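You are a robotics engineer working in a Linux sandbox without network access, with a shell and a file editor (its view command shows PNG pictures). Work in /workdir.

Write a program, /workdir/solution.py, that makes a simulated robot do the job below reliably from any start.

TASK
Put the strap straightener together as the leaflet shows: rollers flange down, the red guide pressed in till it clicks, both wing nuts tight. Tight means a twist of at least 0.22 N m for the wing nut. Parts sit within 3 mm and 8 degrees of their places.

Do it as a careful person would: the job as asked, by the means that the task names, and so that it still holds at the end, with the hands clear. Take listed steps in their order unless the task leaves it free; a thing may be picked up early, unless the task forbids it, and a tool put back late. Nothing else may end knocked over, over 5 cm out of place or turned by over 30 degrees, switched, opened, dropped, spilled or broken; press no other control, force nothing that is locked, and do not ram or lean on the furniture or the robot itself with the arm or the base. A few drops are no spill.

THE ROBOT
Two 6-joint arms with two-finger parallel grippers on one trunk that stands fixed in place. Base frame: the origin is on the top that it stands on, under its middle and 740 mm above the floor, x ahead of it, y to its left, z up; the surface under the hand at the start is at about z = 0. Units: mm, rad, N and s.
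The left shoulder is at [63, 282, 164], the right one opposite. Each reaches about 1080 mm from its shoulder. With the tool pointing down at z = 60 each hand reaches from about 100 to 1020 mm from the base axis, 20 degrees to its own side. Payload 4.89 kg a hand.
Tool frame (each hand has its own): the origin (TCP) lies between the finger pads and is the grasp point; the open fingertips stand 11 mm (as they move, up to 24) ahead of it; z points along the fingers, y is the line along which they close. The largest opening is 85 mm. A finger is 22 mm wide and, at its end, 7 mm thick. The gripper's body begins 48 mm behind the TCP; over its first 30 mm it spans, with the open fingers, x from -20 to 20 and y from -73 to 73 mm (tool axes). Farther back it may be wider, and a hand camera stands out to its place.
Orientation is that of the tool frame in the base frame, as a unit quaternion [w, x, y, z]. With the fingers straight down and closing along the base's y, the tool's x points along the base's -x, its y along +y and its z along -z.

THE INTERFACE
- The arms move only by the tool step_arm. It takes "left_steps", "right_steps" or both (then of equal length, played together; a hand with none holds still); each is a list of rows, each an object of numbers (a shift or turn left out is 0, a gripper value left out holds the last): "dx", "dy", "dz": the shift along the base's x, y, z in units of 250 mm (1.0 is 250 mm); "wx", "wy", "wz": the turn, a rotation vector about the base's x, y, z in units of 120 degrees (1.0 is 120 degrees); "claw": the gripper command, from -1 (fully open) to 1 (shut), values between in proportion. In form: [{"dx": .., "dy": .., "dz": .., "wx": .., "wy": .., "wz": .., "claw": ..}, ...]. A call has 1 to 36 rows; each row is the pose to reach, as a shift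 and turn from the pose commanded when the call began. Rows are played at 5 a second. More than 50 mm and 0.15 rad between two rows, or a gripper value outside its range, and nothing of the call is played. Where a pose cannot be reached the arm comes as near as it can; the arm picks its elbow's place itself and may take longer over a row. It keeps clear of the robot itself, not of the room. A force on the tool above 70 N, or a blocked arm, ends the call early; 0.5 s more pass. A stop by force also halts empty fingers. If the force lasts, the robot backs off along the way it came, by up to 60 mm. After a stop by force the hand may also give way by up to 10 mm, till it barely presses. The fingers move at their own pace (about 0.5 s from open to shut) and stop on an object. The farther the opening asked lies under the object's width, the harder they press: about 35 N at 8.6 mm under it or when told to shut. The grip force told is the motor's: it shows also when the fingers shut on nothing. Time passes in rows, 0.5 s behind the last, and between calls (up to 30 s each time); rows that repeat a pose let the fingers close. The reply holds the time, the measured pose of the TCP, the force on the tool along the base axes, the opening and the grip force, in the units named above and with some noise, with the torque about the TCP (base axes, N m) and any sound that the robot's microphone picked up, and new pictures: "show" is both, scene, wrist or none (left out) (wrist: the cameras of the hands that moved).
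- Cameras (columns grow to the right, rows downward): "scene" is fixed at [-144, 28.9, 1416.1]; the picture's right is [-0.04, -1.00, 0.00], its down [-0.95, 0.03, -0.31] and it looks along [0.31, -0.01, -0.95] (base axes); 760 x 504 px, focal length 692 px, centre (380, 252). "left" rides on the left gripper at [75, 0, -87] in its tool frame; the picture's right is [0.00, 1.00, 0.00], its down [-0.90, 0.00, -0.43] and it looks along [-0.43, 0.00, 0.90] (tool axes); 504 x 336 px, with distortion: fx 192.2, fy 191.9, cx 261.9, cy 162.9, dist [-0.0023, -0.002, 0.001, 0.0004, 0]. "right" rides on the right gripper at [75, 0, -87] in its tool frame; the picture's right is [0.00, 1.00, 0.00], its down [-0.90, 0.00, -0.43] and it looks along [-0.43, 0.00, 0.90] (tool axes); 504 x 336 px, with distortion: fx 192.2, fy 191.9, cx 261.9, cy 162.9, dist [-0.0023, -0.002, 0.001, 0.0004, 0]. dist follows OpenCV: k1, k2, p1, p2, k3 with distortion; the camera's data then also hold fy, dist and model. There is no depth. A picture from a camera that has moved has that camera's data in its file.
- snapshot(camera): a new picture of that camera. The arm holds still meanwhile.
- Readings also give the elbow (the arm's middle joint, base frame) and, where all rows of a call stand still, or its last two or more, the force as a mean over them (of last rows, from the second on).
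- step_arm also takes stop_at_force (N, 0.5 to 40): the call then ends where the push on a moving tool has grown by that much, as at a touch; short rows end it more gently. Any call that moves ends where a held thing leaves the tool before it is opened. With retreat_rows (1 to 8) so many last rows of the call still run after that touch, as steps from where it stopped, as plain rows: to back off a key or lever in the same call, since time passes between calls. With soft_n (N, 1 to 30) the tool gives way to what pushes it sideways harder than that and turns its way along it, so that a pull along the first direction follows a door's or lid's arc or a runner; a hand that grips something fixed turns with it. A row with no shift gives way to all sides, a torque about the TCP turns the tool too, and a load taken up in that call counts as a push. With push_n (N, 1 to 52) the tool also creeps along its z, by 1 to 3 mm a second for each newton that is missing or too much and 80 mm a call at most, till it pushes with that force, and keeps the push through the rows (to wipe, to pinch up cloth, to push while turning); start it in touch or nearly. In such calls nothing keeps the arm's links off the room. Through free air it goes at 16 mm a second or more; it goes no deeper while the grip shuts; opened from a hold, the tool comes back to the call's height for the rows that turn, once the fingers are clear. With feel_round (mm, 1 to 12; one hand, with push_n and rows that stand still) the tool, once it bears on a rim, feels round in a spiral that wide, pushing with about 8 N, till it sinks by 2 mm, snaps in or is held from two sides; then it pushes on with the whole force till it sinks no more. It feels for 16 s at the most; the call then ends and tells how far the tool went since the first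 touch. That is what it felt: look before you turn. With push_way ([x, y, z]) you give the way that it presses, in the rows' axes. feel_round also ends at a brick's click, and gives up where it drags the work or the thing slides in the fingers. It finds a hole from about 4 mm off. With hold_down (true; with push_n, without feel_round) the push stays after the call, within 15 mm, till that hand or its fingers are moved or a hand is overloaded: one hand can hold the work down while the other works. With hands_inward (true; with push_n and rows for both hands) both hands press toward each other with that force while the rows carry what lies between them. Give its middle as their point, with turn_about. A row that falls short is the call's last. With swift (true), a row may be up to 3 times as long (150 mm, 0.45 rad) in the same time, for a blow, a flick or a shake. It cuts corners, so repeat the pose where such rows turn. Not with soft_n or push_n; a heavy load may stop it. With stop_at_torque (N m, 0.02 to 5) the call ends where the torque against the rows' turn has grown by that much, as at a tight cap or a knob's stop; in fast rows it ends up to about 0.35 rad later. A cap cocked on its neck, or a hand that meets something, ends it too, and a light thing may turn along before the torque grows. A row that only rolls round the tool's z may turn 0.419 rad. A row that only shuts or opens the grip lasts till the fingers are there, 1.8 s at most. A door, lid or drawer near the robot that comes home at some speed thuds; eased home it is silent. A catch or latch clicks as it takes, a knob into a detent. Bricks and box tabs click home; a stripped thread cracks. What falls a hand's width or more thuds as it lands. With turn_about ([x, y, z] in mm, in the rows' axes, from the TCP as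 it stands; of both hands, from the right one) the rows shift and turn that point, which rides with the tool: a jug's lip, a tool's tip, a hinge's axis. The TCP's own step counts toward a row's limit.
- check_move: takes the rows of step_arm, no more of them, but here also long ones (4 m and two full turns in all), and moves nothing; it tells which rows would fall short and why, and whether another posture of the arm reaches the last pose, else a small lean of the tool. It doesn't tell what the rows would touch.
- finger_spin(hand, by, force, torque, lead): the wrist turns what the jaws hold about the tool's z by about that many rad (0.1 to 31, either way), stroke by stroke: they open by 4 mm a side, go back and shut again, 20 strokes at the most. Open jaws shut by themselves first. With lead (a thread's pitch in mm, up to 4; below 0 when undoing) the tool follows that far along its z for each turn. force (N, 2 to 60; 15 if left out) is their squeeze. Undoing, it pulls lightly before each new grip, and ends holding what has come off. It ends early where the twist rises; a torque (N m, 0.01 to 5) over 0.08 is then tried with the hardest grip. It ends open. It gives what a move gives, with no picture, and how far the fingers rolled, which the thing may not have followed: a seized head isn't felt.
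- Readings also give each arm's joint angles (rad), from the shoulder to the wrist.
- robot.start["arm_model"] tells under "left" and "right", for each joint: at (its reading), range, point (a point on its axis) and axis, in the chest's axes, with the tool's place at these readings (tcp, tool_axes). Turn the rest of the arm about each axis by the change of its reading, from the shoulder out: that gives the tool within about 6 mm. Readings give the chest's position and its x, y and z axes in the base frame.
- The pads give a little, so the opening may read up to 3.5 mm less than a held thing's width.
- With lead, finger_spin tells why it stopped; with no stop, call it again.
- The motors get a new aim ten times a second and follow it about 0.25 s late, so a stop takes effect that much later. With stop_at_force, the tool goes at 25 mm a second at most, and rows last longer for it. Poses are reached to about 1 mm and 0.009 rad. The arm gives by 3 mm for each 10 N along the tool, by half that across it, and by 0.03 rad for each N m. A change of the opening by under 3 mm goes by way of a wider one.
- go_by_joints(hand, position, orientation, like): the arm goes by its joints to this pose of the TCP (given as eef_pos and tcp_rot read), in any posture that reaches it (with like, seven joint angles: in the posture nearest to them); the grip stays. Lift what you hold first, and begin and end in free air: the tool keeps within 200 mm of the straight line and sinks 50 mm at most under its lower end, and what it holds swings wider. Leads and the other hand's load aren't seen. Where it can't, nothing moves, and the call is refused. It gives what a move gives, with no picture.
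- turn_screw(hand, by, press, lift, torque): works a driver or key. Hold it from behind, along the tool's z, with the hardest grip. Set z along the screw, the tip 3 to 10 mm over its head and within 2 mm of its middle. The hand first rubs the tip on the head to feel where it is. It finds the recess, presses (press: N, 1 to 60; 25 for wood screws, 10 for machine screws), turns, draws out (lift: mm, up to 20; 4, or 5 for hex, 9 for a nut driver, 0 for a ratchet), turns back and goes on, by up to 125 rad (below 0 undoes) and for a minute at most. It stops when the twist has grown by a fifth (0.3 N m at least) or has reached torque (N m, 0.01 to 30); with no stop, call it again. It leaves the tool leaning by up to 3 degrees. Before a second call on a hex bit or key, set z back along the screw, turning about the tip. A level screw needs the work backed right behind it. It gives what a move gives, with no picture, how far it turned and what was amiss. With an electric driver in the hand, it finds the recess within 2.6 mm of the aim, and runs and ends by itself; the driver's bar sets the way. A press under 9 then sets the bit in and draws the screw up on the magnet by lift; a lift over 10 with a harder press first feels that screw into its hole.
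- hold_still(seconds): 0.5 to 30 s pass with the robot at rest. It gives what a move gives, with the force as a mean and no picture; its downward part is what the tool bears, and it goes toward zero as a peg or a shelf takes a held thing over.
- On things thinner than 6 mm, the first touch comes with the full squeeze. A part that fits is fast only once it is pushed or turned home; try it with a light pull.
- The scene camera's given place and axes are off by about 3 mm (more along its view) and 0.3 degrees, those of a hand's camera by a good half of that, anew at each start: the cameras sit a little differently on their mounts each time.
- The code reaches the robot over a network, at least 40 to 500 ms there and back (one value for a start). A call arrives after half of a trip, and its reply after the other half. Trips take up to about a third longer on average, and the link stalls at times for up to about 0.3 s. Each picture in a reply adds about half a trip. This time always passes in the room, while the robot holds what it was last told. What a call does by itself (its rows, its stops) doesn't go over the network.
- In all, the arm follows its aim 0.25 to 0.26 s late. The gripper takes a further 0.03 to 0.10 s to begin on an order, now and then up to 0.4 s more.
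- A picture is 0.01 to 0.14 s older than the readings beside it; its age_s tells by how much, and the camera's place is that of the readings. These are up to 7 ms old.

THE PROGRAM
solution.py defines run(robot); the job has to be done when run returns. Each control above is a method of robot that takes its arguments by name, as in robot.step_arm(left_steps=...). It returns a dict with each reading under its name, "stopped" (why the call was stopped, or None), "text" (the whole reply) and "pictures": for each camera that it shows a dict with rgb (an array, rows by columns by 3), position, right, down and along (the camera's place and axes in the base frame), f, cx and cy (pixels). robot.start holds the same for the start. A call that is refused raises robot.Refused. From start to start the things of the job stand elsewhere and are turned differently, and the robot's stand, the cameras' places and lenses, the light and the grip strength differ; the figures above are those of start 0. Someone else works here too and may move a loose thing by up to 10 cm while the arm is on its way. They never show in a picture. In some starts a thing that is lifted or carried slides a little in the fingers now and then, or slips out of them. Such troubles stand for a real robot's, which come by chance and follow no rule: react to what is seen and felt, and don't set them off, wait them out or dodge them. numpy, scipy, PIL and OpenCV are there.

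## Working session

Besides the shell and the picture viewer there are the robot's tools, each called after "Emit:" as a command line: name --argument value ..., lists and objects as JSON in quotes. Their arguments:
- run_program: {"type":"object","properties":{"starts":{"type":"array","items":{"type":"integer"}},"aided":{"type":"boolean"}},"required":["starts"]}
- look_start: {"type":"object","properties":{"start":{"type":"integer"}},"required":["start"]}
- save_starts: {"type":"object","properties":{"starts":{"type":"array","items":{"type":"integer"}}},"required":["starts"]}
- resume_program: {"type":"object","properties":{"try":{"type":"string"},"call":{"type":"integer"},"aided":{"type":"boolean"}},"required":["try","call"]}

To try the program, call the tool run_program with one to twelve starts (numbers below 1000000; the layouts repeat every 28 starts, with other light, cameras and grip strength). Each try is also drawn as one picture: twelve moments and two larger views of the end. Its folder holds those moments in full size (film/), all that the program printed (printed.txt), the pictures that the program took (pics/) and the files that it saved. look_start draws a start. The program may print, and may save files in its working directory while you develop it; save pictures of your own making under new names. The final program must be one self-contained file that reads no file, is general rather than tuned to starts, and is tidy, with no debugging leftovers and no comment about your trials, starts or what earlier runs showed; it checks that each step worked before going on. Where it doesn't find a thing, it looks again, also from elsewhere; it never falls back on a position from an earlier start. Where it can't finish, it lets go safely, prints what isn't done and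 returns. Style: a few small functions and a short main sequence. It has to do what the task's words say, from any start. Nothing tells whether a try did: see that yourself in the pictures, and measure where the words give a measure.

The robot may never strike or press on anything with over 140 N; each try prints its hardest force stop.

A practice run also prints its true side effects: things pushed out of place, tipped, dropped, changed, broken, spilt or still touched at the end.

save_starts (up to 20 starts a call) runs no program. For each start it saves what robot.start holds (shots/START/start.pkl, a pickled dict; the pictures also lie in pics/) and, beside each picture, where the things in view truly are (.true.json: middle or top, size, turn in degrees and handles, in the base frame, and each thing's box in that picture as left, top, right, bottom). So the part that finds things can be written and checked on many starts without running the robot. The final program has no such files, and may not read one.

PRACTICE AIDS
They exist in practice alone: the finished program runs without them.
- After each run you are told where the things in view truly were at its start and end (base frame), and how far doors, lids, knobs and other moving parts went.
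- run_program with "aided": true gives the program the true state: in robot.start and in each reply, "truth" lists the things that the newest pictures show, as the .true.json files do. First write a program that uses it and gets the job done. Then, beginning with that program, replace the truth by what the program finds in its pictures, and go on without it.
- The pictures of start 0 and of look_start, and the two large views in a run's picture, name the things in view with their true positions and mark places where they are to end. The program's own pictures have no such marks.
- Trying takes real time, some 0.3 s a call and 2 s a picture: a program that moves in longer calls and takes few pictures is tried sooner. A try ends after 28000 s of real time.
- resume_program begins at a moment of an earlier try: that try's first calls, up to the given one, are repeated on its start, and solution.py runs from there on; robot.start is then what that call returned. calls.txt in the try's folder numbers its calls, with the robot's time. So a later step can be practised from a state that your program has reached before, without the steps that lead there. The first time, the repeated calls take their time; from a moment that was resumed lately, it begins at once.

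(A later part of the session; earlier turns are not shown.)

View /workdir/start0/pics/000_scene.png

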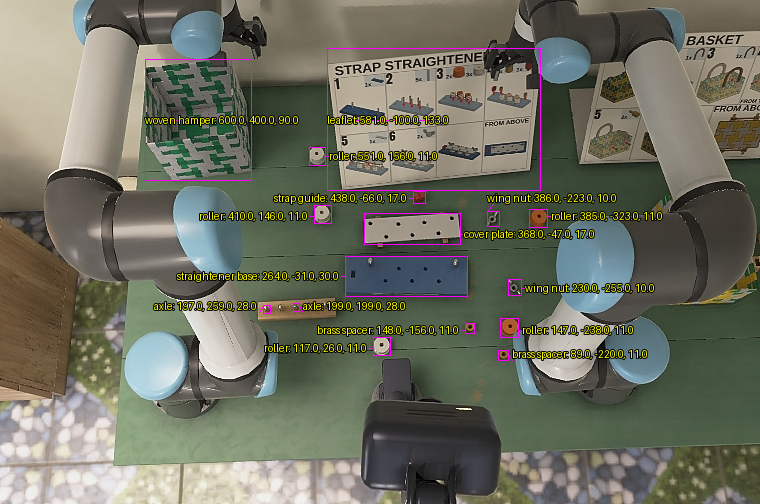

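Emit:
run_program --starts '[15,10,11,12,14,16,17,18,19,20,21,22]' --aided true

```text
start 15: the program ran to its end; ended at 1739 s after 946 calls; force stops 1, the hardest at 88 N; side effects: stock hamper was pushed out of place; picture: runs/026_start15/film.png
truly, at the start (base frame, mm): straightener base middle [263.0, 585.0, 30.0], turned -88.0 degrees; axle middle [79.0, 771.0, 28.0], turned -73.0 degrees; roller middle [366.0, 811.0, 11.0], turned -105.0 degrees; axle middle [88.0, 742.0, 28.0], turned -73.0 degrees; roller middle [10.0, 299.0, 11.0], turned 12.0 degrees; axle middle [97.0, 714.0, 28.0], turned -73.0 degrees; roller middle [182.0, 850.0, 11.0], turned -76.0 degrees; axle middle [106.0, 685.0, 28.0], turned -73.0 degrees; roller middle [257.0, 405.0, 11.0], turned 78.0 degrees; axle middle [115.0, 656.0, 28.0], turned -73.0 degrees; roller middle [146.0, 932.0, 11.0], turned -78.0 degrees; brass spacer middle [434.0, 338.0, 11.0], turned -85.0 degrees; brass spacer middle [378.0, 289.0, 11.0], turned -100.0 degrees; cover plate middle [393.0, 493.0, 17.0], turned -87.0 degrees; wing nut middle [180.0, 613.0, 10.0], turned -176.0 degrees; wing nut middle [253.0, 327.0, 10.0], turned -55.0 degrees
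truly, at the end (base frame, mm): straightener base middle [263.0, 585.0, 30.0], turned -88.0 degrees; roller middle [366.0, 811.0, 11.0], turned -105.0 degrees; roller middle [10.0, 299.0, 11.0], turned 12.0 degrees; roller middle [182.0, 850.0, 11.0], turned -76.0 degrees; roller middle [257.0, 405.0, 11.0], turned 78.0 degrees; axle middle [248.0, 628.0, 30.0], turned -77.0 degrees; roller middle [146.0, 932.0, 11.0], turned -78.0 degrees; brass spacer middle [434.0, 338.0, 11.0], turned -85.0 degrees; brass spacer middle [378.0, 289.0, 11.0], turned -100.0 degrees; cover plate middle [393.0, 493.0, 17.0], turned -87.0 degrees; wing nut middle [253.0, 327.0, 10.0], turned -55.0 degrees; strap guide middle [270.0, 246.0, 17.0], turned 176.0 degrees; woven hamper middle [660.0, 1119.0, 90.0], turned -90.0 degrees
axle: DROPPED axle 1 at [120.2, 681.4, 125.4, 97.2, -11.3]
axle: DROPPED axle 3 at [281.4, 547.0, 117.7, 47.4, -11.2]
axle: the fingers did not close on the part
axle: the fingers did not close on the part
axle: the fingers did not close on the part
axle: the fingers did not close on the part
axle: stopped in row 2 (left hand): the force on the tool changed by as much as was asked; the commanded pose now lies on the row's line, as far along as the tool got
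axle: the fingers did not close on the part
axle: the fingers did not close on the part
axle: stopped in row 2 (left hand): the force on the tool changed by as much as was asked; the commanded pose now lies on the row's line, as far along as the tool got
axle: stopped in row 26 (left hand): the force on the tool passed its limit at 88 N (the readings are from after the stop); the commanded pose is now the measured one
axle: stopped in row 1 (left hand): the force on the tool changed by as much as was asked; the commanded pose now lies on the row's line, as far along as the tool got
axle: the part is not where it was seen
axle: the arm fell short
axle: stopped in row 2 (left hand): the force on the tool changed by as much as was asked; the commanded pose now lies on the row's line, as far along as the tool got
axle: no grasp is in reach
axle: the part is not where it was seen
Not done: axle, white roller, orange roller, white roller, orange roller, white roller, spacer, spacer, guide, cover, wing nut, wing nut

start 10: the program ran to its end; ended at 1905 s after 1014 calls; force stops 0; side effects: none; picture: runs/026_start10/film.png
truly, at the start (base frame, mm): straightener base middle [260.0, -28.0, 30.0], turned -90.0 degrees; roller middle [164.0, 14.0, 11.0], turned 57.0 degrees; roller middle [212.0, -279.0, 11.0], turned 0.0 degrees; roller middle [463.0, -8.0, 11.0], turned -45.0 degrees; brass spacer middle [155.0, -184.0, 11.0], turned -91.0 degrees; brass spacer middle [93.0, -78.0, 11.0], turned 145.0 degrees; cover plate middle [366.0, -19.0, 17.0], turned -85.0 degrees; wing nut middle [375.0, -146.0, 10.0], turned 3.0 degrees; wing nut middle [143.0, -121.0, 10.0], turned 158.0 degrees; leaflet middle [602.0, -173.0, 133.0], turned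 -90.0 degrees; woven hamper middle [600.0, 400.0, 90.0], turned -85.0 degrees; plate rest middle [365.0, -19.0, 7.0], turned -85.0 degrees
truly, at the end (base frame, mm): straightener base middle [259.0, -28.0, 30.0], turned -90.0 degrees; axle middle [273.0, -68.0, 30.0], turned -54.0 degrees; roller middle [246.0, 16.0, 29.0], turned 60.0 degrees; axle middle [246.0, -40.0, 30.0], turned -45.0 degrees; axle middle [246.0, -96.0, 30.0], turned 24.0 degrees; roller middle [246.0, -96.0, 29.0], turned -54.0 degrees; axle middle [273.0, -12.0, 30.0], turned -45.0 degrees; roller middle [247.0, -40.0, 29.0], turned -23.0 degrees; cover plate middle [262.0, -40.0, 43.0], turned -90.0 degrees; wing nut middle [278.0, -128.0, 56.0], turned 119.0 degrees; wing nut middle [278.0, 48.0, 56.0], turned -137.0 degrees; strap guide middle [259.0, 84.0, 25.0], turned 91.0 degrees; plate rest middle [365.0, -19.0, 7.0], turned -85.0 degrees; brass pin middle [285.0, -415.0, 23.0], turned -90.0 degrees; leaflet middle [602.0, -173.0, 133.0], turned -90.0 degrees; handle holder middle [260.0, -440.0, 12.0], turned -90.0 degrees
axle: DROPPED axle 2 at [246.1, -39.4, 125.0, -59.9, 0.0]
orange roller: DROPPED orange roller 6 at [277.8, -14.5, 104.3, -14.5, -11.2]
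spacer: no grasp is in reach
spacer: the part is not where it was seen
wing nut: DROPPED wing nut 14 at [277.7, 48.8, 125.0, 181.8, 0.0]
wing nut: stopped in row 4 (right hand): the force on the tool changed by as much as was asked; the commanded pose now lies on the row's line, as far along as the tool got
wing nut: DROPPED wing nut 15 at [281.5, -130.2, 125.0, 76.6, 0.0]
The straightener is put together.

start 11: the program ran to its end; ended at 3497 s after 1540 calls; force stops 0; side effects: none; picture: runs/026_start11/film.png
truly, at the start (base frame, mm): straightener base middle [199.0, -84.0, 30.0], turned -77.0 degrees; roller middle [190.0, 127.0, 11.0], turned -146.0 degrees; roller middle [203.0, -327.0, 11.0], turned 150.0 degrees; roller middle [302.0, 175.0, 11.0], turned -13.0 degrees; roller middle [223.0, -256.0, 11.0], turned -153.0 degrees; roller middle [398.0, 39.0, 11.0], turned -157.0 degrees; brass spacer middle [44.0, -145.0, 11.0], turned 163.0 degrees; cover plate middle [326.0, -90.0, 17.0], turned -90.0 degrees; wing nut middle [380.0, -321.0, 10.0], turned 22.0 degrees; strap guide middle [380.0, -228.0, 17.0], turned -20.0 degrees; woven hamper middle [550.0, 350.0, 90.0], turned -85.0 degrees; leaflet middle [553.0, -40.0, 133.0], turned -85.0 degrees; plate rest middle [325.0, -90.0, 7.0], turned -90.0 degrees; leaflet middle [559.0, -690.0, 133.0], turned -90.0 degrees
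truly, at the end (base frame, mm): straightener base middle [199.0, -83.0, 30.0], turned -77.0 degrees; axle middle [201.0, -153.0, 30.0], turned -56.0 degrees; roller middle [202.0, -153.0, 29.0], turned -52.0 degrees; axle middle [221.0, -120.0, 30.0], turned -33.0 degrees; axle middle [189.0, -98.0, 30.0], turned -31.0 degrees; roller middle [289.0, -264.0, 16.0], turned 122.0 degrees; axle middle [208.0, -65.0, 30.0], turned -55.0 degrees; axle middle [177.0, -61.0, 22.0], turned -57.0 degrees; roller middle [189.0, -98.0, 29.0], turned -128.0 degrees; cover plate middle [204.0, -94.0, 43.0], turned -77.0 degrees; wing nut middle [200.0, -6.0, 56.0], turned -65.0 degrees; wing nut middle [240.0, -177.0, 56.0], turned -156.0 degrees; strap guide middle [173.0, 25.0, 25.0], turned -78.0 degrees; plate rest middle [325.0, -90.0, 7.0], turned -90.0 degrees; brass pin middle [235.0, -465.0, 23.0], turned -90.0 degrees; handle holder middle [210.0, -490.0, 12.0], turned -90.0 degrees
white roller: DROPPED white roller 5 at [173.2, -43.4, 103.0, 118.1, 0.0]
white roller: no grasp is in reach
white roller: the part does not go in
white roller: DROPPED white roller 7 at [187.8, -96.9, 101.6, 88.0, 0.0]
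orange roller: DROPPED orange roller 8 at [217.1, -117.1, 125.0, -46.9, 11.2]
orange roller: stopped in row 19 (left hand): the arm was blocked (hand on something outside); the commanded pose is now the measured one
orange roller: stopped in row 20 (left hand): the arm was blocked (hand on something outside); the commanded pose is now the measured one
orange roller: stopped in row 20 (left hand): the arm was blocked (hand on something outside); the commanded pose is now the measured one
orange roller: stopped in row 20 (left hand): the arm was blocked (hand on something outside); the commanded pose is now the measured one
orange roller: stopped in row 21 (left hand): the arm was blocked (hand on something outside); the commanded pose is now the measured one
orange roller: stopped in row 19 (left hand): the arm was blocked (hand on something outside); the commanded pose is now the measured one
orange roller: stopped in row 21 (left hand): the arm was blocked (hand on something outside); the commanded pose is now the measured one
orange roller: stopped in row 20 (left hand): the arm was blocked; the commanded pose is now the measured one
white roller: DROPPED white roller 9 at [201.7, -155.5, 125.0, -122.0, 0.0]
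white roller: no grasp is in reach
white roller: no grasp is in reach
white roller: no grasp is in reach
white roller: no grasp is in reach
white roller: no grasp is in reach
white roller: no grasp is in reach
white roller: no grasp is in reach
wing nut: stopped in row 6 (left hand): the held thing left the tool; the commanded pose is now the measured one
The straightener is put together.

start 12: the simulator could not run this start; take another

start 14: the program ran to its end; ended at 2502 s after 1255 calls; force stops 5, the hardest at 86 N; side effects: stock hamper was pushed out of place; picture: runs/026_start14/film.png
truly, at the start (base frame, mm): straightener base middle [262.0, 28.0, 30.0], turned -91.0 degrees; roller middle [390.0, 236.0, 11.0], turned 93.0 degrees; roller middle [263.0, -177.0, 11.0], turned 4.0 degrees; roller middle [133.0, -25.0, 11.0], turned 141.0 degrees; roller middle [392.0, -76.0, 11.0], turned -29.0 degrees; roller middle [255.0, 223.0, 11.0], turned 39.0 degrees; brass spacer middle [-2.0, -294.0, 11.0], turned -166.0 degrees; brass spacer middle [340.0, -248.0, 11.0], turned -82.0 degrees; cover plate middle [386.0, 65.0, 17.0], turned -92.0 degrees; wing nut middle [174.0, -106.0, 10.0], turned 80.0 degrees; wing nut middle [404.0, -292.0, 10.0], turned -8.0 degrees; strap guide middle [378.0, -131.0, 17.0], turned -125.0 degrees; leaflet middle [549.0, 6.0, 133.0], turned -91.0 degrees; leaflet middle [609.0, -590.0, 133.0], turned -90.0 degrees; plate rest middle [385.0, 65.0, 7.0], turned -92.0 degrees; woven hamper middle [600.0, 450.0, 90.0], turned -85.0 degrees
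truly, at the end (base frame, mm): straightener base middle [262.0, 28.0, 30.0], turned -91.0 degrees; roller middle [260.0, 171.0, 11.0], turned 47.0 degrees; axle middle [249.0, 15.0, 30.0], turned -81.0 degrees; axle middle [286.0, 52.0, 22.0], turned 43.0 degrees; roller middle [227.0, 182.0, 11.0], turned 47.0 degrees; brass spacer middle [340.0, -248.0, 11.0], turned -82.0 degrees; cover plate middle [386.0, 64.0, 17.0], turned -92.0 degrees; wing nut middle [404.0, -292.0, 10.0], turned -8.0 degrees; woven hamper middle [364.0, 500.0, 90.0], turned -12.0 degrees; axle holder middle [96.0, 185.0, 10.0], turned -84.0 degrees
axle: DROPPED axle 1 at [270.9, 42.6, 125.0, -150.7, -11.2]
axle: the fingers did not close on the part
axle: the fingers did not close on the part
axle: the fingers did not close on the part
axle: DROPPED axle 3 at [207.5, 81.5, 125.2, 105.6, -0.1]
axle: no grasp is in reach
axle: no grasp is in reach
axle: no grasp is in reach
axle: no grasp is in reach
axle: stopped in row 16 (left hand): the force on the tool passed its limit at 80 N (the readings are from after the stop); the commanded pose is now the measured one
axle: stopped in row 14 (left hand): the force on the tool passed its limit at 70 N (the readings are from after the stop); the commanded pose is now the measured one
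axle: the part is not where it was seen
axle: stopped in row 12 (left hand): the force on the tool passed its limit at 70 N (the readings are from after the stop); the commanded pose is now the measured one
axle: no grasp is in reach
axle: no grasp is in reach
axle: the part is not where it was seen
axle: stopped in row 4 (right hand): the force on the tool passed its limit at 70 N (the readings are from after the stop); the commanded pose is now the measured one
axle: the part is not where it was seen
axle: the part is not where it was seen
axle: the part is not where it was seen
axle: no grasp is in reach
axle: no grasp is in reach
axle: the part is not where it was seen
axle: stopped in row 11 (right hand): the force on the tool passed its limit at 86 N (the readings are from after the stop); the commanded pose is now the measured one
Not done: axle, white roller, orange roller, white roller, orange roller, white roller, spacer, spacer, guide, cover, wing nut, wing nut

start 16: the program ran to its end; ended at 1806 s after 975 calls; force stops 4, the hardest at 88 N; side effects: stock hamper was pushed out of place; stock hamper is still touched; picture: runs/026_start16/film.png
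truly, at the start (base frame, mm): straightener base middle [271.0, -100.0, 30.0], turned -94.0 degrees; roller middle [401.0, 154.0, 11.0], turned 29.0 degrees; roller middle [105.0, -135.0, 11.0], turned 49.0 degrees; roller middle [134.0, 23.0, 11.0], turned 140.0 degrees; roller middle [439.0, -357.0, 11.0], turned 110.0 degrees; roller middle [140.0, 135.0, 11.0], turned 138.0 degrees; brass spacer middle [383.0, -305.0, 11.0], turned 73.0 degrees; brass spacer middle [125.0, -193.0, 11.0], turned -2.0 degrees; cover plate middle [388.0, -59.0, 17.0], turned -103.0 degrees; wing nut middle [176.0, -121.0, 10.0], turned 163.0 degrees; wing nut middle [248.0, -362.0, 10.0], turned -104.0 degrees; strap guide middle [417.0, -415.0, 17.0], turned 16.0 degrees; leaflet middle [609.0, -690.0, 133.0], turned -90.0 degrees; leaflet middle [566.0, -86.0, 133.0], turned -86.0 degrees; shopping basket middle [290.0, -690.0, 55.0], turned -90.0 degrees; plate rest middle [387.0, -59.0, 7.0], turned -103.0 degrees
truly, at the end (base frame, mm): straightener base middle [271.0, -100.0, 30.0], turned -94.0 degrees; axle middle [282.0, -141.0, 30.0], turned -125.0 degrees; roller middle [401.0, 154.0, 11.0], turned 29.0 degrees; roller middle [105.0, -135.0, 11.0], turned 49.0 degrees; axle middle [264.0, -94.0, 22.0], turned 82.0 degrees; roller middle [134.0, 23.0, 11.0], turned 140.0 degrees; roller middle [439.0, -357.0, 11.0], turned 110.0 degrees; roller middle [140.0, 135.0, 11.0], turned 138.0 degrees; brass spacer middle [383.0, -305.0, 11.0], turned 73.0 degrees; brass spacer middle [125.0, -193.0, 11.0], turned -2.0 degrees; cover plate middle [388.0, -59.0, 17.0], turned -103.0 degrees; wing nut middle [176.0, -121.0, 10.0], turned 163.0 degrees; wing nut middle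 [248.0, -362.0, 10.0], turned -104.0 degrees; strap guide middle [417.0, -415.0, 17.0], turned 16.0 degrees; woven hamper middle [641.0, 380.0, 101.0], turned -83.0 degrees; axle holder middle [247.0, 154.0, 10.0], turned -96.0 degrees
axle: DROPPED axle 2 at [257.9, -111.4, 125.0, -108.8, 0.0]
axle: the fingers did not close on the part
axle: the fingers did not close on the part
axle: the fingers did not close on the part
axle: the fingers did not close on the part
axle: the part is not where it was seen
axle: stopped in row 2 (left hand): the force on the tool changed by as much as was asked; the commanded pose now lies on the row's line, as far along as the tool got
axle: stopped in row 2 (left hand): the force on the tool changed by as much as was asked; the commanded pose now lies on the row's line, as far along as the tool got
axle: stopped in row 2 (left hand): the force on the tool changed by as much as was asked; the commanded pose now lies on the row's line, as far along as the tool got
axle: stopped in row 2 (left hand): the force on the tool changed by as much as was asked; the commanded pose now lies on the row's line, as far along as the tool got
axle: stopped in row 2 (left hand): the force on the tool changed by as much as was asked; the commanded pose now lies on the row's line, as far along as the tool got
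axle: stopped in row 4 (left hand): the force on the tool changed by as much as was asked; the commanded pose now lies on the row's line, as far along as the tool got
axle: stopped in row 23 (left hand): the force on the tool passed its limit at 85 N (the readings are from after the stop); the commanded pose is now the measured one
axle: the fingers did not close on the part
axle: stopped in row 19 (right hand): the force on the tool passed its limit at 84 N (the readings are from after the stop); the commanded pose is now the measured one
axle: stopped in row 22 (left hand): the force on the tool passed its limit at 70 N (the readings are from after the stop); the commanded pose is now the measured one
axle: stopped in row 29 (right hand): the force on the tool passed its limit at 88 N (the readings are from after the stop); the commanded pose is now the measured one
Not done: axle, white roller, orange roller, white roller, orange roller, white roller, spacer, spacer, guide, cover, wing nut, wing nut

start 17: the program ran to its end; ended at 1126 s after 686 calls; force stops 0; side effects: none; picture: runs/026_start17/film.png
truly, at the start (base frame, mm): straightener base middle [256.0, -16.0, 30.0], turned -90.0 degrees; roller middle [328.0, 187.0, 11.0], turned 151.0 degrees; roller middle [168.0, -181.0, 11.0], turned -162.0 degrees; roller middle [348.0, 289.0, 11.0], turned 152.0 degrees; roller middle [279.0, -275.0, 11.0], turned -9.0 degrees; roller middle [256.0, 341.0, 11.0], turned -118.0 degrees; brass spacer middle [268.0, -188.0, 11.0], turned 5.0 degrees; brass spacer middle [97.0, -75.0, 11.0], turned -124.0 degrees; cover plate middle [388.0, -50.0, 17.0], turned -99.0 degrees; wing nut middle [126.0, 43.0, 10.0], turned -102.0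 degrees; strap guide middle [341.0, -226.0, 17.0], turned -19.0 degrees; woven hamper middle [600.0, 400.0, 90.0], turned -85.0 degrees; leaflet middle [575.0, -162.0, 133.0], turned -91.0 degrees; plate rest middle [387.0, -50.0, 7.0], turned -99.0 degrees
truly, at the end (base frame, mm): straightener base middle [255.0, -15.0, 30.0], turned -90.0 degrees; roller middle [242.0, 28.0, 29.0], turned 129.0 degrees; roller middle [268.0, -1.0, 29.0], turned 142.0 degrees; roller middle [291.0, 195.0, 11.0], turned 115.0 degrees; roller middle [279.0, -275.0, 11.0], turned -9.0 degrees; roller middle [254.0, -40.0, 34.0], turned -122.0 degrees; brass spacer middle [268.0, -188.0, 11.0], turned 5.0 degrees; brass spacer middle [97.0, -75.0, 11.0], turned -124.0 degrees; cover plate middle [388.0, -50.0, 17.0], turned -99.0 degrees; wing nut middle [126.0, 43.0, 10.0], turned -102.0 degrees; wing nut middle [230.0, -341.0, 10.0], turned 179.0 degrees; strap guide middle [341.0, -226.0, 17.0], turned -19.0 degrees; axle holder middle [72.0, 186.0, 10.0], turned -119.0 degrees; plate rest middle [387.0, -50.0, 7.0], turned -99.0 degrees; woven hamper middle [600.0, 400.0, 90.0], turned -85.0 degrees
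white roller: DROPPED white roller 5 at [241.9, 28.3, 125.0, 89.7, 0.0]
white roller: DROPPED white roller 7 at [243.0, -29.4, 94.3, 75.1, 0.0]
white roller: stopped in row 3 (right hand): the force on the tool changed by as much as was asked; the commanded pose now lies on the row's line, as far along as the tool got
white roller: the part has gone
white roller: stopped in row 4 (right hand): the force on the tool changed by as much as was asked; the commanded pose now lies on the row's line, as far along as the tool got
white roller: the part has gone
Not done: white roller, orange roller, white roller, spacer, spacer, guide, cover, wing nut, wing nut

start 18: the program ran to its end; ended at 1804 s after 953 calls; force stops 0; side effects: none; picture: runs/026_start18/film.png
truly, at the start (base frame, mm): straightener base middle [248.0, 11.0, 30.0], turned -84.0 degrees; axle middle [117.0, 252.0, 28.0], turned -85.0 degrees; roller middle [217.0, 245.0, 11.0], turned -79.0 degrees; axle middle [120.0, 222.0, 28.0], turned -85.0 degrees; roller middle [100.0, -11.0, 11.0], turned 146.0 degrees; axle middle [122.0, 192.0, 28.0], turned -85.0 degrees; roller middle [385.0, 265.0, 11.0], turned -12.0 degrees; axle middle [125.0, 162.0, 28.0], turned -85.0 degrees; roller middle [62.0, -119.0, 11.0], turned -152.0 degrees; axle middle [128.0, 132.0, 28.0], turned -85.0 degrees; roller middle [294.0, 237.0, 11.0], turned -127.0 degrees; brass spacer middle [189.0, -264.0, 11.0], turned -144.0 degrees; wing nut middle [159.0, -80.0, 10.0], turned 127.0 degrees; wing nut middle [237.0, -263.0, 10.0], turned 159.0 degrees; strap guide middle [291.0, -179.0, 17.0], turned -131.0 degrees; woven hamper middle [600.0, 450.0, 90.0], turned -85.0 degrees
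truly, at the end (base frame, mm): straightener base middle [244.0, 13.0, 30.0], turned -84.0 degrees; axle middle [238.0, -57.0, 30.0], turned -68.0 degrees; roller middle [233.0, -1.0, 29.0], turned -163.0 degrees; axle middle [263.0, -26.0, 30.0], turned -68.0 degrees; axle middle [233.0, -1.0, 30.0], turned 121.0 degrees; roller middle [239.0, -57.0, 29.0], turned -71.0 degrees; axle middle [256.0, 29.0, 30.0], turned -69.0 degrees; roller middle [227.0, 54.0, 29.0], turned 145.0 degrees; cover plate middle [249.0, 1.0, 43.0], turned -84.0 degrees; wing nut middle [255.0, 90.0, 56.0], turned -42.0 degrees; wing nut middle [275.0, -85.0, 56.0], turned -51.0 degrees; strap guide middle [232.0, 124.0, 25.0], turned -84.0 degrees; plate rest middle [366.0, 6.0, 7.0], turned -99.0 degrees; brass pin middle [285.0, -365.0, 23.0], turned -90.0 degrees; handle holder middle [260.0, -390.0, 12.0], turned -90.0 degrees; basket handle middle [260.0, -415.0, 65.0], turned -90.0 degrees
white roller: DROPPED white roller 5 at [227.9, 51.8, 94.0, 111.6, 0.0]
white roller: stopped in row 5 (left hand): the held thing left the tool; the commanded pose is now the measured one
white roller: DROPPED white roller 7 at [229.1, -1.5, 125.0, -159.0, -11.2]
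white roller: the part does not go in
orange roller: DROPPED orange roller 8 at [172.1, -67.2, 125.1, -105.6, 0.0]
orange roller: stopped in row 3 (left hand): the force on the tool changed by as much as was asked; the commanded pose now lies on the row's line, as far along as the tool got
orange roller: out of reach
white roller: DROPPED white roller 9 at [371.0, 237.7, 125.9, -77.7, 0.2]
The straightener is put together.

start 19: the program ran to its end; ended at 2309 s after 1080 calls; force stops 0; side effects: none; picture: runs/026_start19/film.png
truly, at the start (base frame, mm): straightener base middle [255.0, 51.0, 30.0], turned -82.0 degrees; axle middle [251.0, 369.0, 28.0], turned -110.0 degrees; roller middle [379.0, 285.0, 11.0], turned -156.0 degrees; axle middle [241.0, 341.0, 28.0], turned -110.0 degrees; roller middle [399.0, -194.0, 11.0], turned -25.0 degrees; axle middle [230.0, 313.0, 28.0], turned -110.0 degrees; roller middle [323.0, 473.0, 11.0], turned 127.0 degrees; axle middle [220.0, 285.0, 28.0], turned -110.0 degrees; roller middle [158.0, 167.0, 11.0], turned 179.0 degrees; axle middle [209.0, 257.0, 28.0], turned -110.0 degrees; roller middle [70.0, 168.0, 11.0], turned -139.0 degrees; brass spacer middle [450.0, 23.0, 11.0], turned -110.0 degrees; brass spacer middle [327.0, -159.0, 11.0], turned 73.0 degrees; cover plate middle [374.0, 87.0, 17.0], turned -97.0 degrees; wing nut middle [221.0, -117.0, 10.0], turned 171.0 degrees; wing nut middle [51.0, -197.0, 10.0], turned -34.0 degrees
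truly, at the end (base frame, mm): straightener base middle [254.0, 52.0, 30.0], turned -82.0 degrees; axle middle [262.0, -57.0, 22.0], turned -171.0 degrees; roller middle [243.0, 37.0, 29.0], turned -141.0 degrees; axle middle [242.0, 37.0, 30.0], turned -127.0 degrees; roller middle [273.0, 14.0, 29.0], turned -42.0 degrees; axle middle [265.0, 69.0, 30.0], turned -73.0 degrees; roller middle [256.0, -17.0, 29.0], turned 146.0 degrees; axle middle [234.0, -45.0, 22.0], turned -5.0 degrees; roller middle [235.0, 93.0, 29.0], turned -174.0 degrees; cover plate middle [259.0, 39.0, 43.0], turned -82.0 degrees; wing nut middle [262.0, 129.0, 56.0], turned -31.0 degrees; wing nut middle [287.0, -45.0, 56.0], turned 127.0 degrees; strap guide middle [239.0, 162.0, 25.0], turned -82.0 degrees; plate rest middle [374.0, 87.0, 7.0], turned -97.0 degrees; brass pin middle [285.0, -315.0, 23.0], turned -90.0 degrees; leaflet middle [589.0, -3.0, 133.0], turned -93.0 degrees
axle: DROPPED axle 1 at [267.9, 93.6, 125.1, -7.3, -11.2]
axle: the part has gone
axle: DROPPED axle 3 at [286.6, 12.9, 116.8, 7.8, -22.5]
axle: the fingers did not close on the part
axle: DROPPED axle 4 at [243.4, 2.3, 98.8, -67.2, 45.0]
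axle: the fingers did not close on the part
white roller: the part does not go in
white roller: the part does not go in
white roller: the part does not go in
guide: DROPPED guide 12 at [241.9, 161.1, 125.0, -82.2, 0.0]
The straightener is put together.

start 20: the program ran to its end; ended at 901 s after 536 calls; force stops 2, the hardest at 70 N; side effects: none; picture: runs/026_start20/film.png
truly, at the start (base frame, mm): straightener base middle [244.0, -19.0, 30.0], turned -96.0 degrees; axle middle [106.0, 177.0, 28.0], turned -102.0 degrees; roller middle [78.0, 273.0, 11.0], turned -154.0 degrees; axle middle [100.0, 147.0, 28.0], turned -102.0 degrees; axle middle [94.0, 118.0, 28.0], turned -102.0 degrees; roller middle [286.0, 298.0, 11.0], turned 174.0 degrees; axle middle [88.0, 89.0, 28.0], turned -102.0 degrees; roller middle [316.0, -268.0, 11.0], turned -91.0 degrees; axle middle [82.0, 59.0, 28.0], turned -102.0 degrees; roller middle [472.0, 94.0, 11.0], turned -103.0 degrees; brass spacer middle [160.0, 25.0, 11.0], turned -132.0 degrees; brass spacer middle [324.0, -192.0, 11.0], turned 104.0 degrees; cover plate middle [377.0, -58.0, 17.0], turned -73.0 degrees; wing nut middle [420.0, 151.0, 10.0], turned -158.0 degrees; strap guide middle [192.0, -235.0, 17.0], turned 73.0 degrees; woven hamper middle [600.0, 400.0, 90.0], turned -85.0 degrees
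truly, at the end (base frame, mm): straightener base middle [244.0, -19.0, 30.0], turned -96.0 degrees; axle middle [164.0, 222.0, 4.0], turned 0.0 degrees; roller middle [78.0, 273.0, 11.0], turned -154.0 degrees; axle middle [235.0, 26.0, 30.0], turned -96.0 degrees; axle middle [259.0, -5.0, 30.0], turned -93.0 degrees; roller middle [286.0, 298.0, 11.0], turned 174.0 degrees; axle middle [229.0, -30.0, 30.0], turned -100.0 degrees; roller middle [316.0, -268.0, 11.0], turned -91.0 degrees; axle middle [272.0, -69.0, 22.0], turned -126.0 degrees; roller middle [472.0, 94.0, 11.0], turned -103.0 degrees; brass spacer middle [160.0, 26.0, 11.0], turned -131.0 degrees; brass spacer middle [324.0, -192.0, 11.0], turned 104.0 degrees; cover plate middle [377.0, -58.0, 17.0], turned -73.0 degrees; wing nut middle [420.0, 151.0, 10.0], turned -158.0 degrees; wing nut middle [60.0, -126.0, 10.0], turned 54.0 degrees; strap guide middle [192.0, -235.0, 17.0], turned 73.0 degrees
axle: DROPPED axle 1 at [211.5, 17.3, 125.0, -113.5, 11.3]
axle: DROPPED axle 3 at [255.9, -65.4, 125.0, -51.0, -11.2]
axle: stopped in row 16 (left hand): the force on the tool passed its limit at 70 N (the readings are from after the stop); the commanded pose is now the measured one
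axle: the part is not where it was seen
axle: stopped in row 3 (left hand): the force on the tool changed by as much as was asked; the commanded pose now lies on the row's line, as far along as the tool got
axle: stopped in row 16 (left hand): the force on the tool passed its limit at 70 N (the readings are from after the stop); the commanded pose is now the measured one
axle: the part has gone
axle: the fingers did not close on the part
axle: stopped in row 4 (right hand): the force on the tool changed by as much as was asked; the commanded pose now lies on the row's line, as far along as the tool got
axle: the part has gone
axle: the fingers did not close on the part
Not done: axle, axle, white roller, orange roller, white roller, orange roller, white roller, spacer, spacer, guide, cover, wing nut, wing nut

start 21: the program ran to its end; ended at 3430 s after 1628 calls; force stops 3, the hardest at 78 N; side effects: none; picture: runs/026_start21/film.png
truly, at the start (base frame, mm): straightener base middle [255.0, -35.0, 30.0], turned -95.0 degrees; roller middle [154.0, -79.0, 11.0], turned -169.0 degrees; roller middle [270.0, -340.0, 11.0], turned -68.0 degrees; roller middle [359.0, -345.0, 11.0], turned -147.0 degrees; roller middle [280.0, 229.0, 11.0], turned -76.0 degrees; brass spacer middle [432.0, -135.0, 11.0], turned 112.0 degrees; brass spacer middle [196.0, -238.0, 11.0], turned 78.0 degrees; cover plate middle [400.0, 21.0, 17.0], turned -65.0 degrees; wing nut middle [359.0, -132.0, 10.0], turned -131.0 degrees; wing nut middle [74.0, -60.0, 10.0], turned -120.0 degrees; strap guide middle [139.0, -139.0, 17.0], turned 72.0 degrees; woven hamper middle [600.0, 400.0, 90.0], turned -85.0 degrees; leaflet middle [609.0, 0.0, 133.0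], turned -85.0 degrees; plate rest middle [400.0, 21.0, 7.0], turned -65.0 degrees
truly, at the end (base frame, mm): straightener base middle [255.0, -35.0, 30.0], turned -96.0 degrees; axle middle [236.0, -102.0, 30.0], turned -79.0 degrees; roller middle [246.0, 10.0, 29.0], turned -162.0 degrees; axle middle [265.0, -76.0, 30.0], turned -53.0 degrees; roller middle [270.0, -20.0, 29.0], turned -27.0 degrees; axle middle [241.0, -46.0, 30.0], turned -76.0 degrees; roller middle [236.0, -102.0, 29.0], turned 23.0 degrees; axle middle [270.0, -20.0, 30.0], turned -65.0 degrees; roller middle [264.0, -76.0, 29.0], turned -67.0 degrees; axle middle [246.0, 10.0, 30.0], turned -49.0 degrees; roller middle [240.0, -45.0, 29.0], turned 150.0 degrees; brass spacer middle [282.0, 39.0, 29.0], turned 120.0 degrees; brass spacer middle [272.0, 20.0, 26.0], turned 165.0 degrees; cover plate middle [400.0, 21.0, 17.0], turned -65.0 degrees; wing nut middle [359.0, -132.0, 10.0], turned -131.0 degrees; wing nut middle [74.0, -60.0, 10.0], turned -120.0 degrees
spacer: DROPPED spacer 10 at [281.7, 44.3, 125.0, 84.3, -11.2]
spacer: the part is not where it was seen
spacer: the part is not to be seen
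spacer: the part is not to be seen
spacer: no grasp is in reach
spacer: no grasp is in reach
spacer: the part is not to be seen
spacer: the part is not to be seen
spacer: the part is not to be seen
spacer: the part is not where it was seen
spacer: stopped in row 18 (right hand): the force on the tool passed its limit at 77 N (the readings are from after the stop); the commanded pose is now the measured one
spacer: stopped in row 21 (right hand): the force on the tool passed its limit at 70 N (the readings are from after the stop); the commanded pose is now the measured one
spacer: stopped in row 18 (right hand): the force on the tool passed its limit at 78 N (the readings are from after the stop); the commanded pose is now the measured one
Not done: spacer, guide, cover, wing nut, wing nut

start 22: the program ran to its end; ended at 2955 s after 1568 calls; force stops 2, the hardest at 80 N; side effects: none; picture: runs/026_start22/film.png
truly, at the start (base frame, mm): straightener base middle [244.0, 37.0, 30.0], turned -91.0 degrees; axle middle [57.0, 276.0, 28.0], turned -67.0 degrees; roller middle [131.0, 17.0, 11.0], turned 168.0 degrees; axle middle [68.0, 248.0, 28.0], turned -67.0 degrees; roller middle [133.0, 92.0, 11.0], turned 40.0 degrees; axle middle [80.0, 220.0, 28.0], turned -67.0 degrees; roller middle [321.0, 368.0, 11.0], turned -86.0 degrees; axle middle [91.0, 193.0, 28.0], turned -67.0 degrees; roller middle [103.0, -156.0, 11.0], turned 78.0 degrees; axle middle [103.0, 165.0, 28.0], turned -67.0 degrees; brass spacer middle [295.0, -181.0, 11.0], turned -161.0 degrees; brass spacer middle [347.0, -138.0, 11.0], turned -16.0 degrees; cover plate middle [362.0, 64.0, 17.0], turned -73.0 degrees; wing nut middle [390.0, 199.0, 10.0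], turned 19.0 degrees; wing nut middle [156.0, -82.0, 10.0], turned -62.0 degrees; strap guide middle [453.0, -274.0, 17.0], turned -31.0 degrees
truly, at the end (base frame, mm): straightener base middle [244.0, 37.0, 30.0], turned -91.0 degrees; axle middle [134.0, 166.0, 4.0], turned -161.0 degrees; roller middle [131.0, 17.0, 11.0], turned 168.0 degrees; axle middle [230.0, 24.0, 30.0], turned -78.0 degrees; roller middle [133.0, 92.0, 11.0], turned 40.0 degrees; axle middle [257.0, 52.0, 30.0], turned -66.0 degrees; roller middle [321.0, 368.0, 11.0], turned -86.0 degrees; axle middle [256.0, -4.0, 30.0], turned 44.0 degrees; roller middle [103.0, -156.0, 11.0], turned 78.0 degrees; axle middle [231.0, 80.0, 30.0], turned -64.0 degrees; roller middle [171.0, 359.0, 11.0], turned -176.0 degrees; brass spacer middle [295.0, -181.0, 11.0], turned -161.0 degrees; brass spacer middle [347.0, -138.0, 11.0], turned -16.0 degrees; cover plate middle [357.0, 66.0, 17.0], turned -71.0 degrees; wing nut middle [390.0, 199.0, 10.0], turned 19.0 degrees; wing nut middle [156.0, -82.0, 10.0], turned -62.0 degrees
axle: DROPPED axle 1 at [116.0, 168.0, 124.8, -153.2, -11.5]
axle: DROPPED axle 3 at [136.3, 165.1, 124.9, 134.4, 11.5]
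axle: the part is not where it was seen
axle: stopped in row 3 (left hand): the force on the tool changed by as much as was asked; the commanded pose now lies on the row's line, as far along as the tool got
axle: stopped in row 3 (left hand): the force on the tool changed by as much as was asked; the commanded pose now lies on the row's line, as far along as the tool got
axle: stopped in row 2 (left hand): the force on the tool changed by as much as was asked; the commanded pose now lies on the row's line, as far along as the tool got
axle: no grasp is in reach
axle: stopped in row 24 (left hand): the force on the tool passed its limit at 80 N (the readings are from after the stop); the commanded pose is now the measured one
axle: no grasp is in reach
axle: the part is not where it was seen
axle: stopped in row 10 (right hand): the arm was blocked (hand on something outside); the commanded pose is now the measured one
axle: stopped in row 4 (left hand): the force on the tool changed by as much as was asked; the commanded pose now lies on the row's line, as far along as the tool got
axle: stopped in row 14 (left hand): the force on the tool passed its limit at 70 N (the readings are from after the stop); the commanded pose is now the measured one
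axle: no grasp is in reach
axle: no grasp is in reach
axle: the arm fell short
axle: no grasp is in reach
Not done: axle, white roller, orange roller, white roller, orange roller, white roller, spacer, spacer, guide, cover, wing nut, wing nut
```

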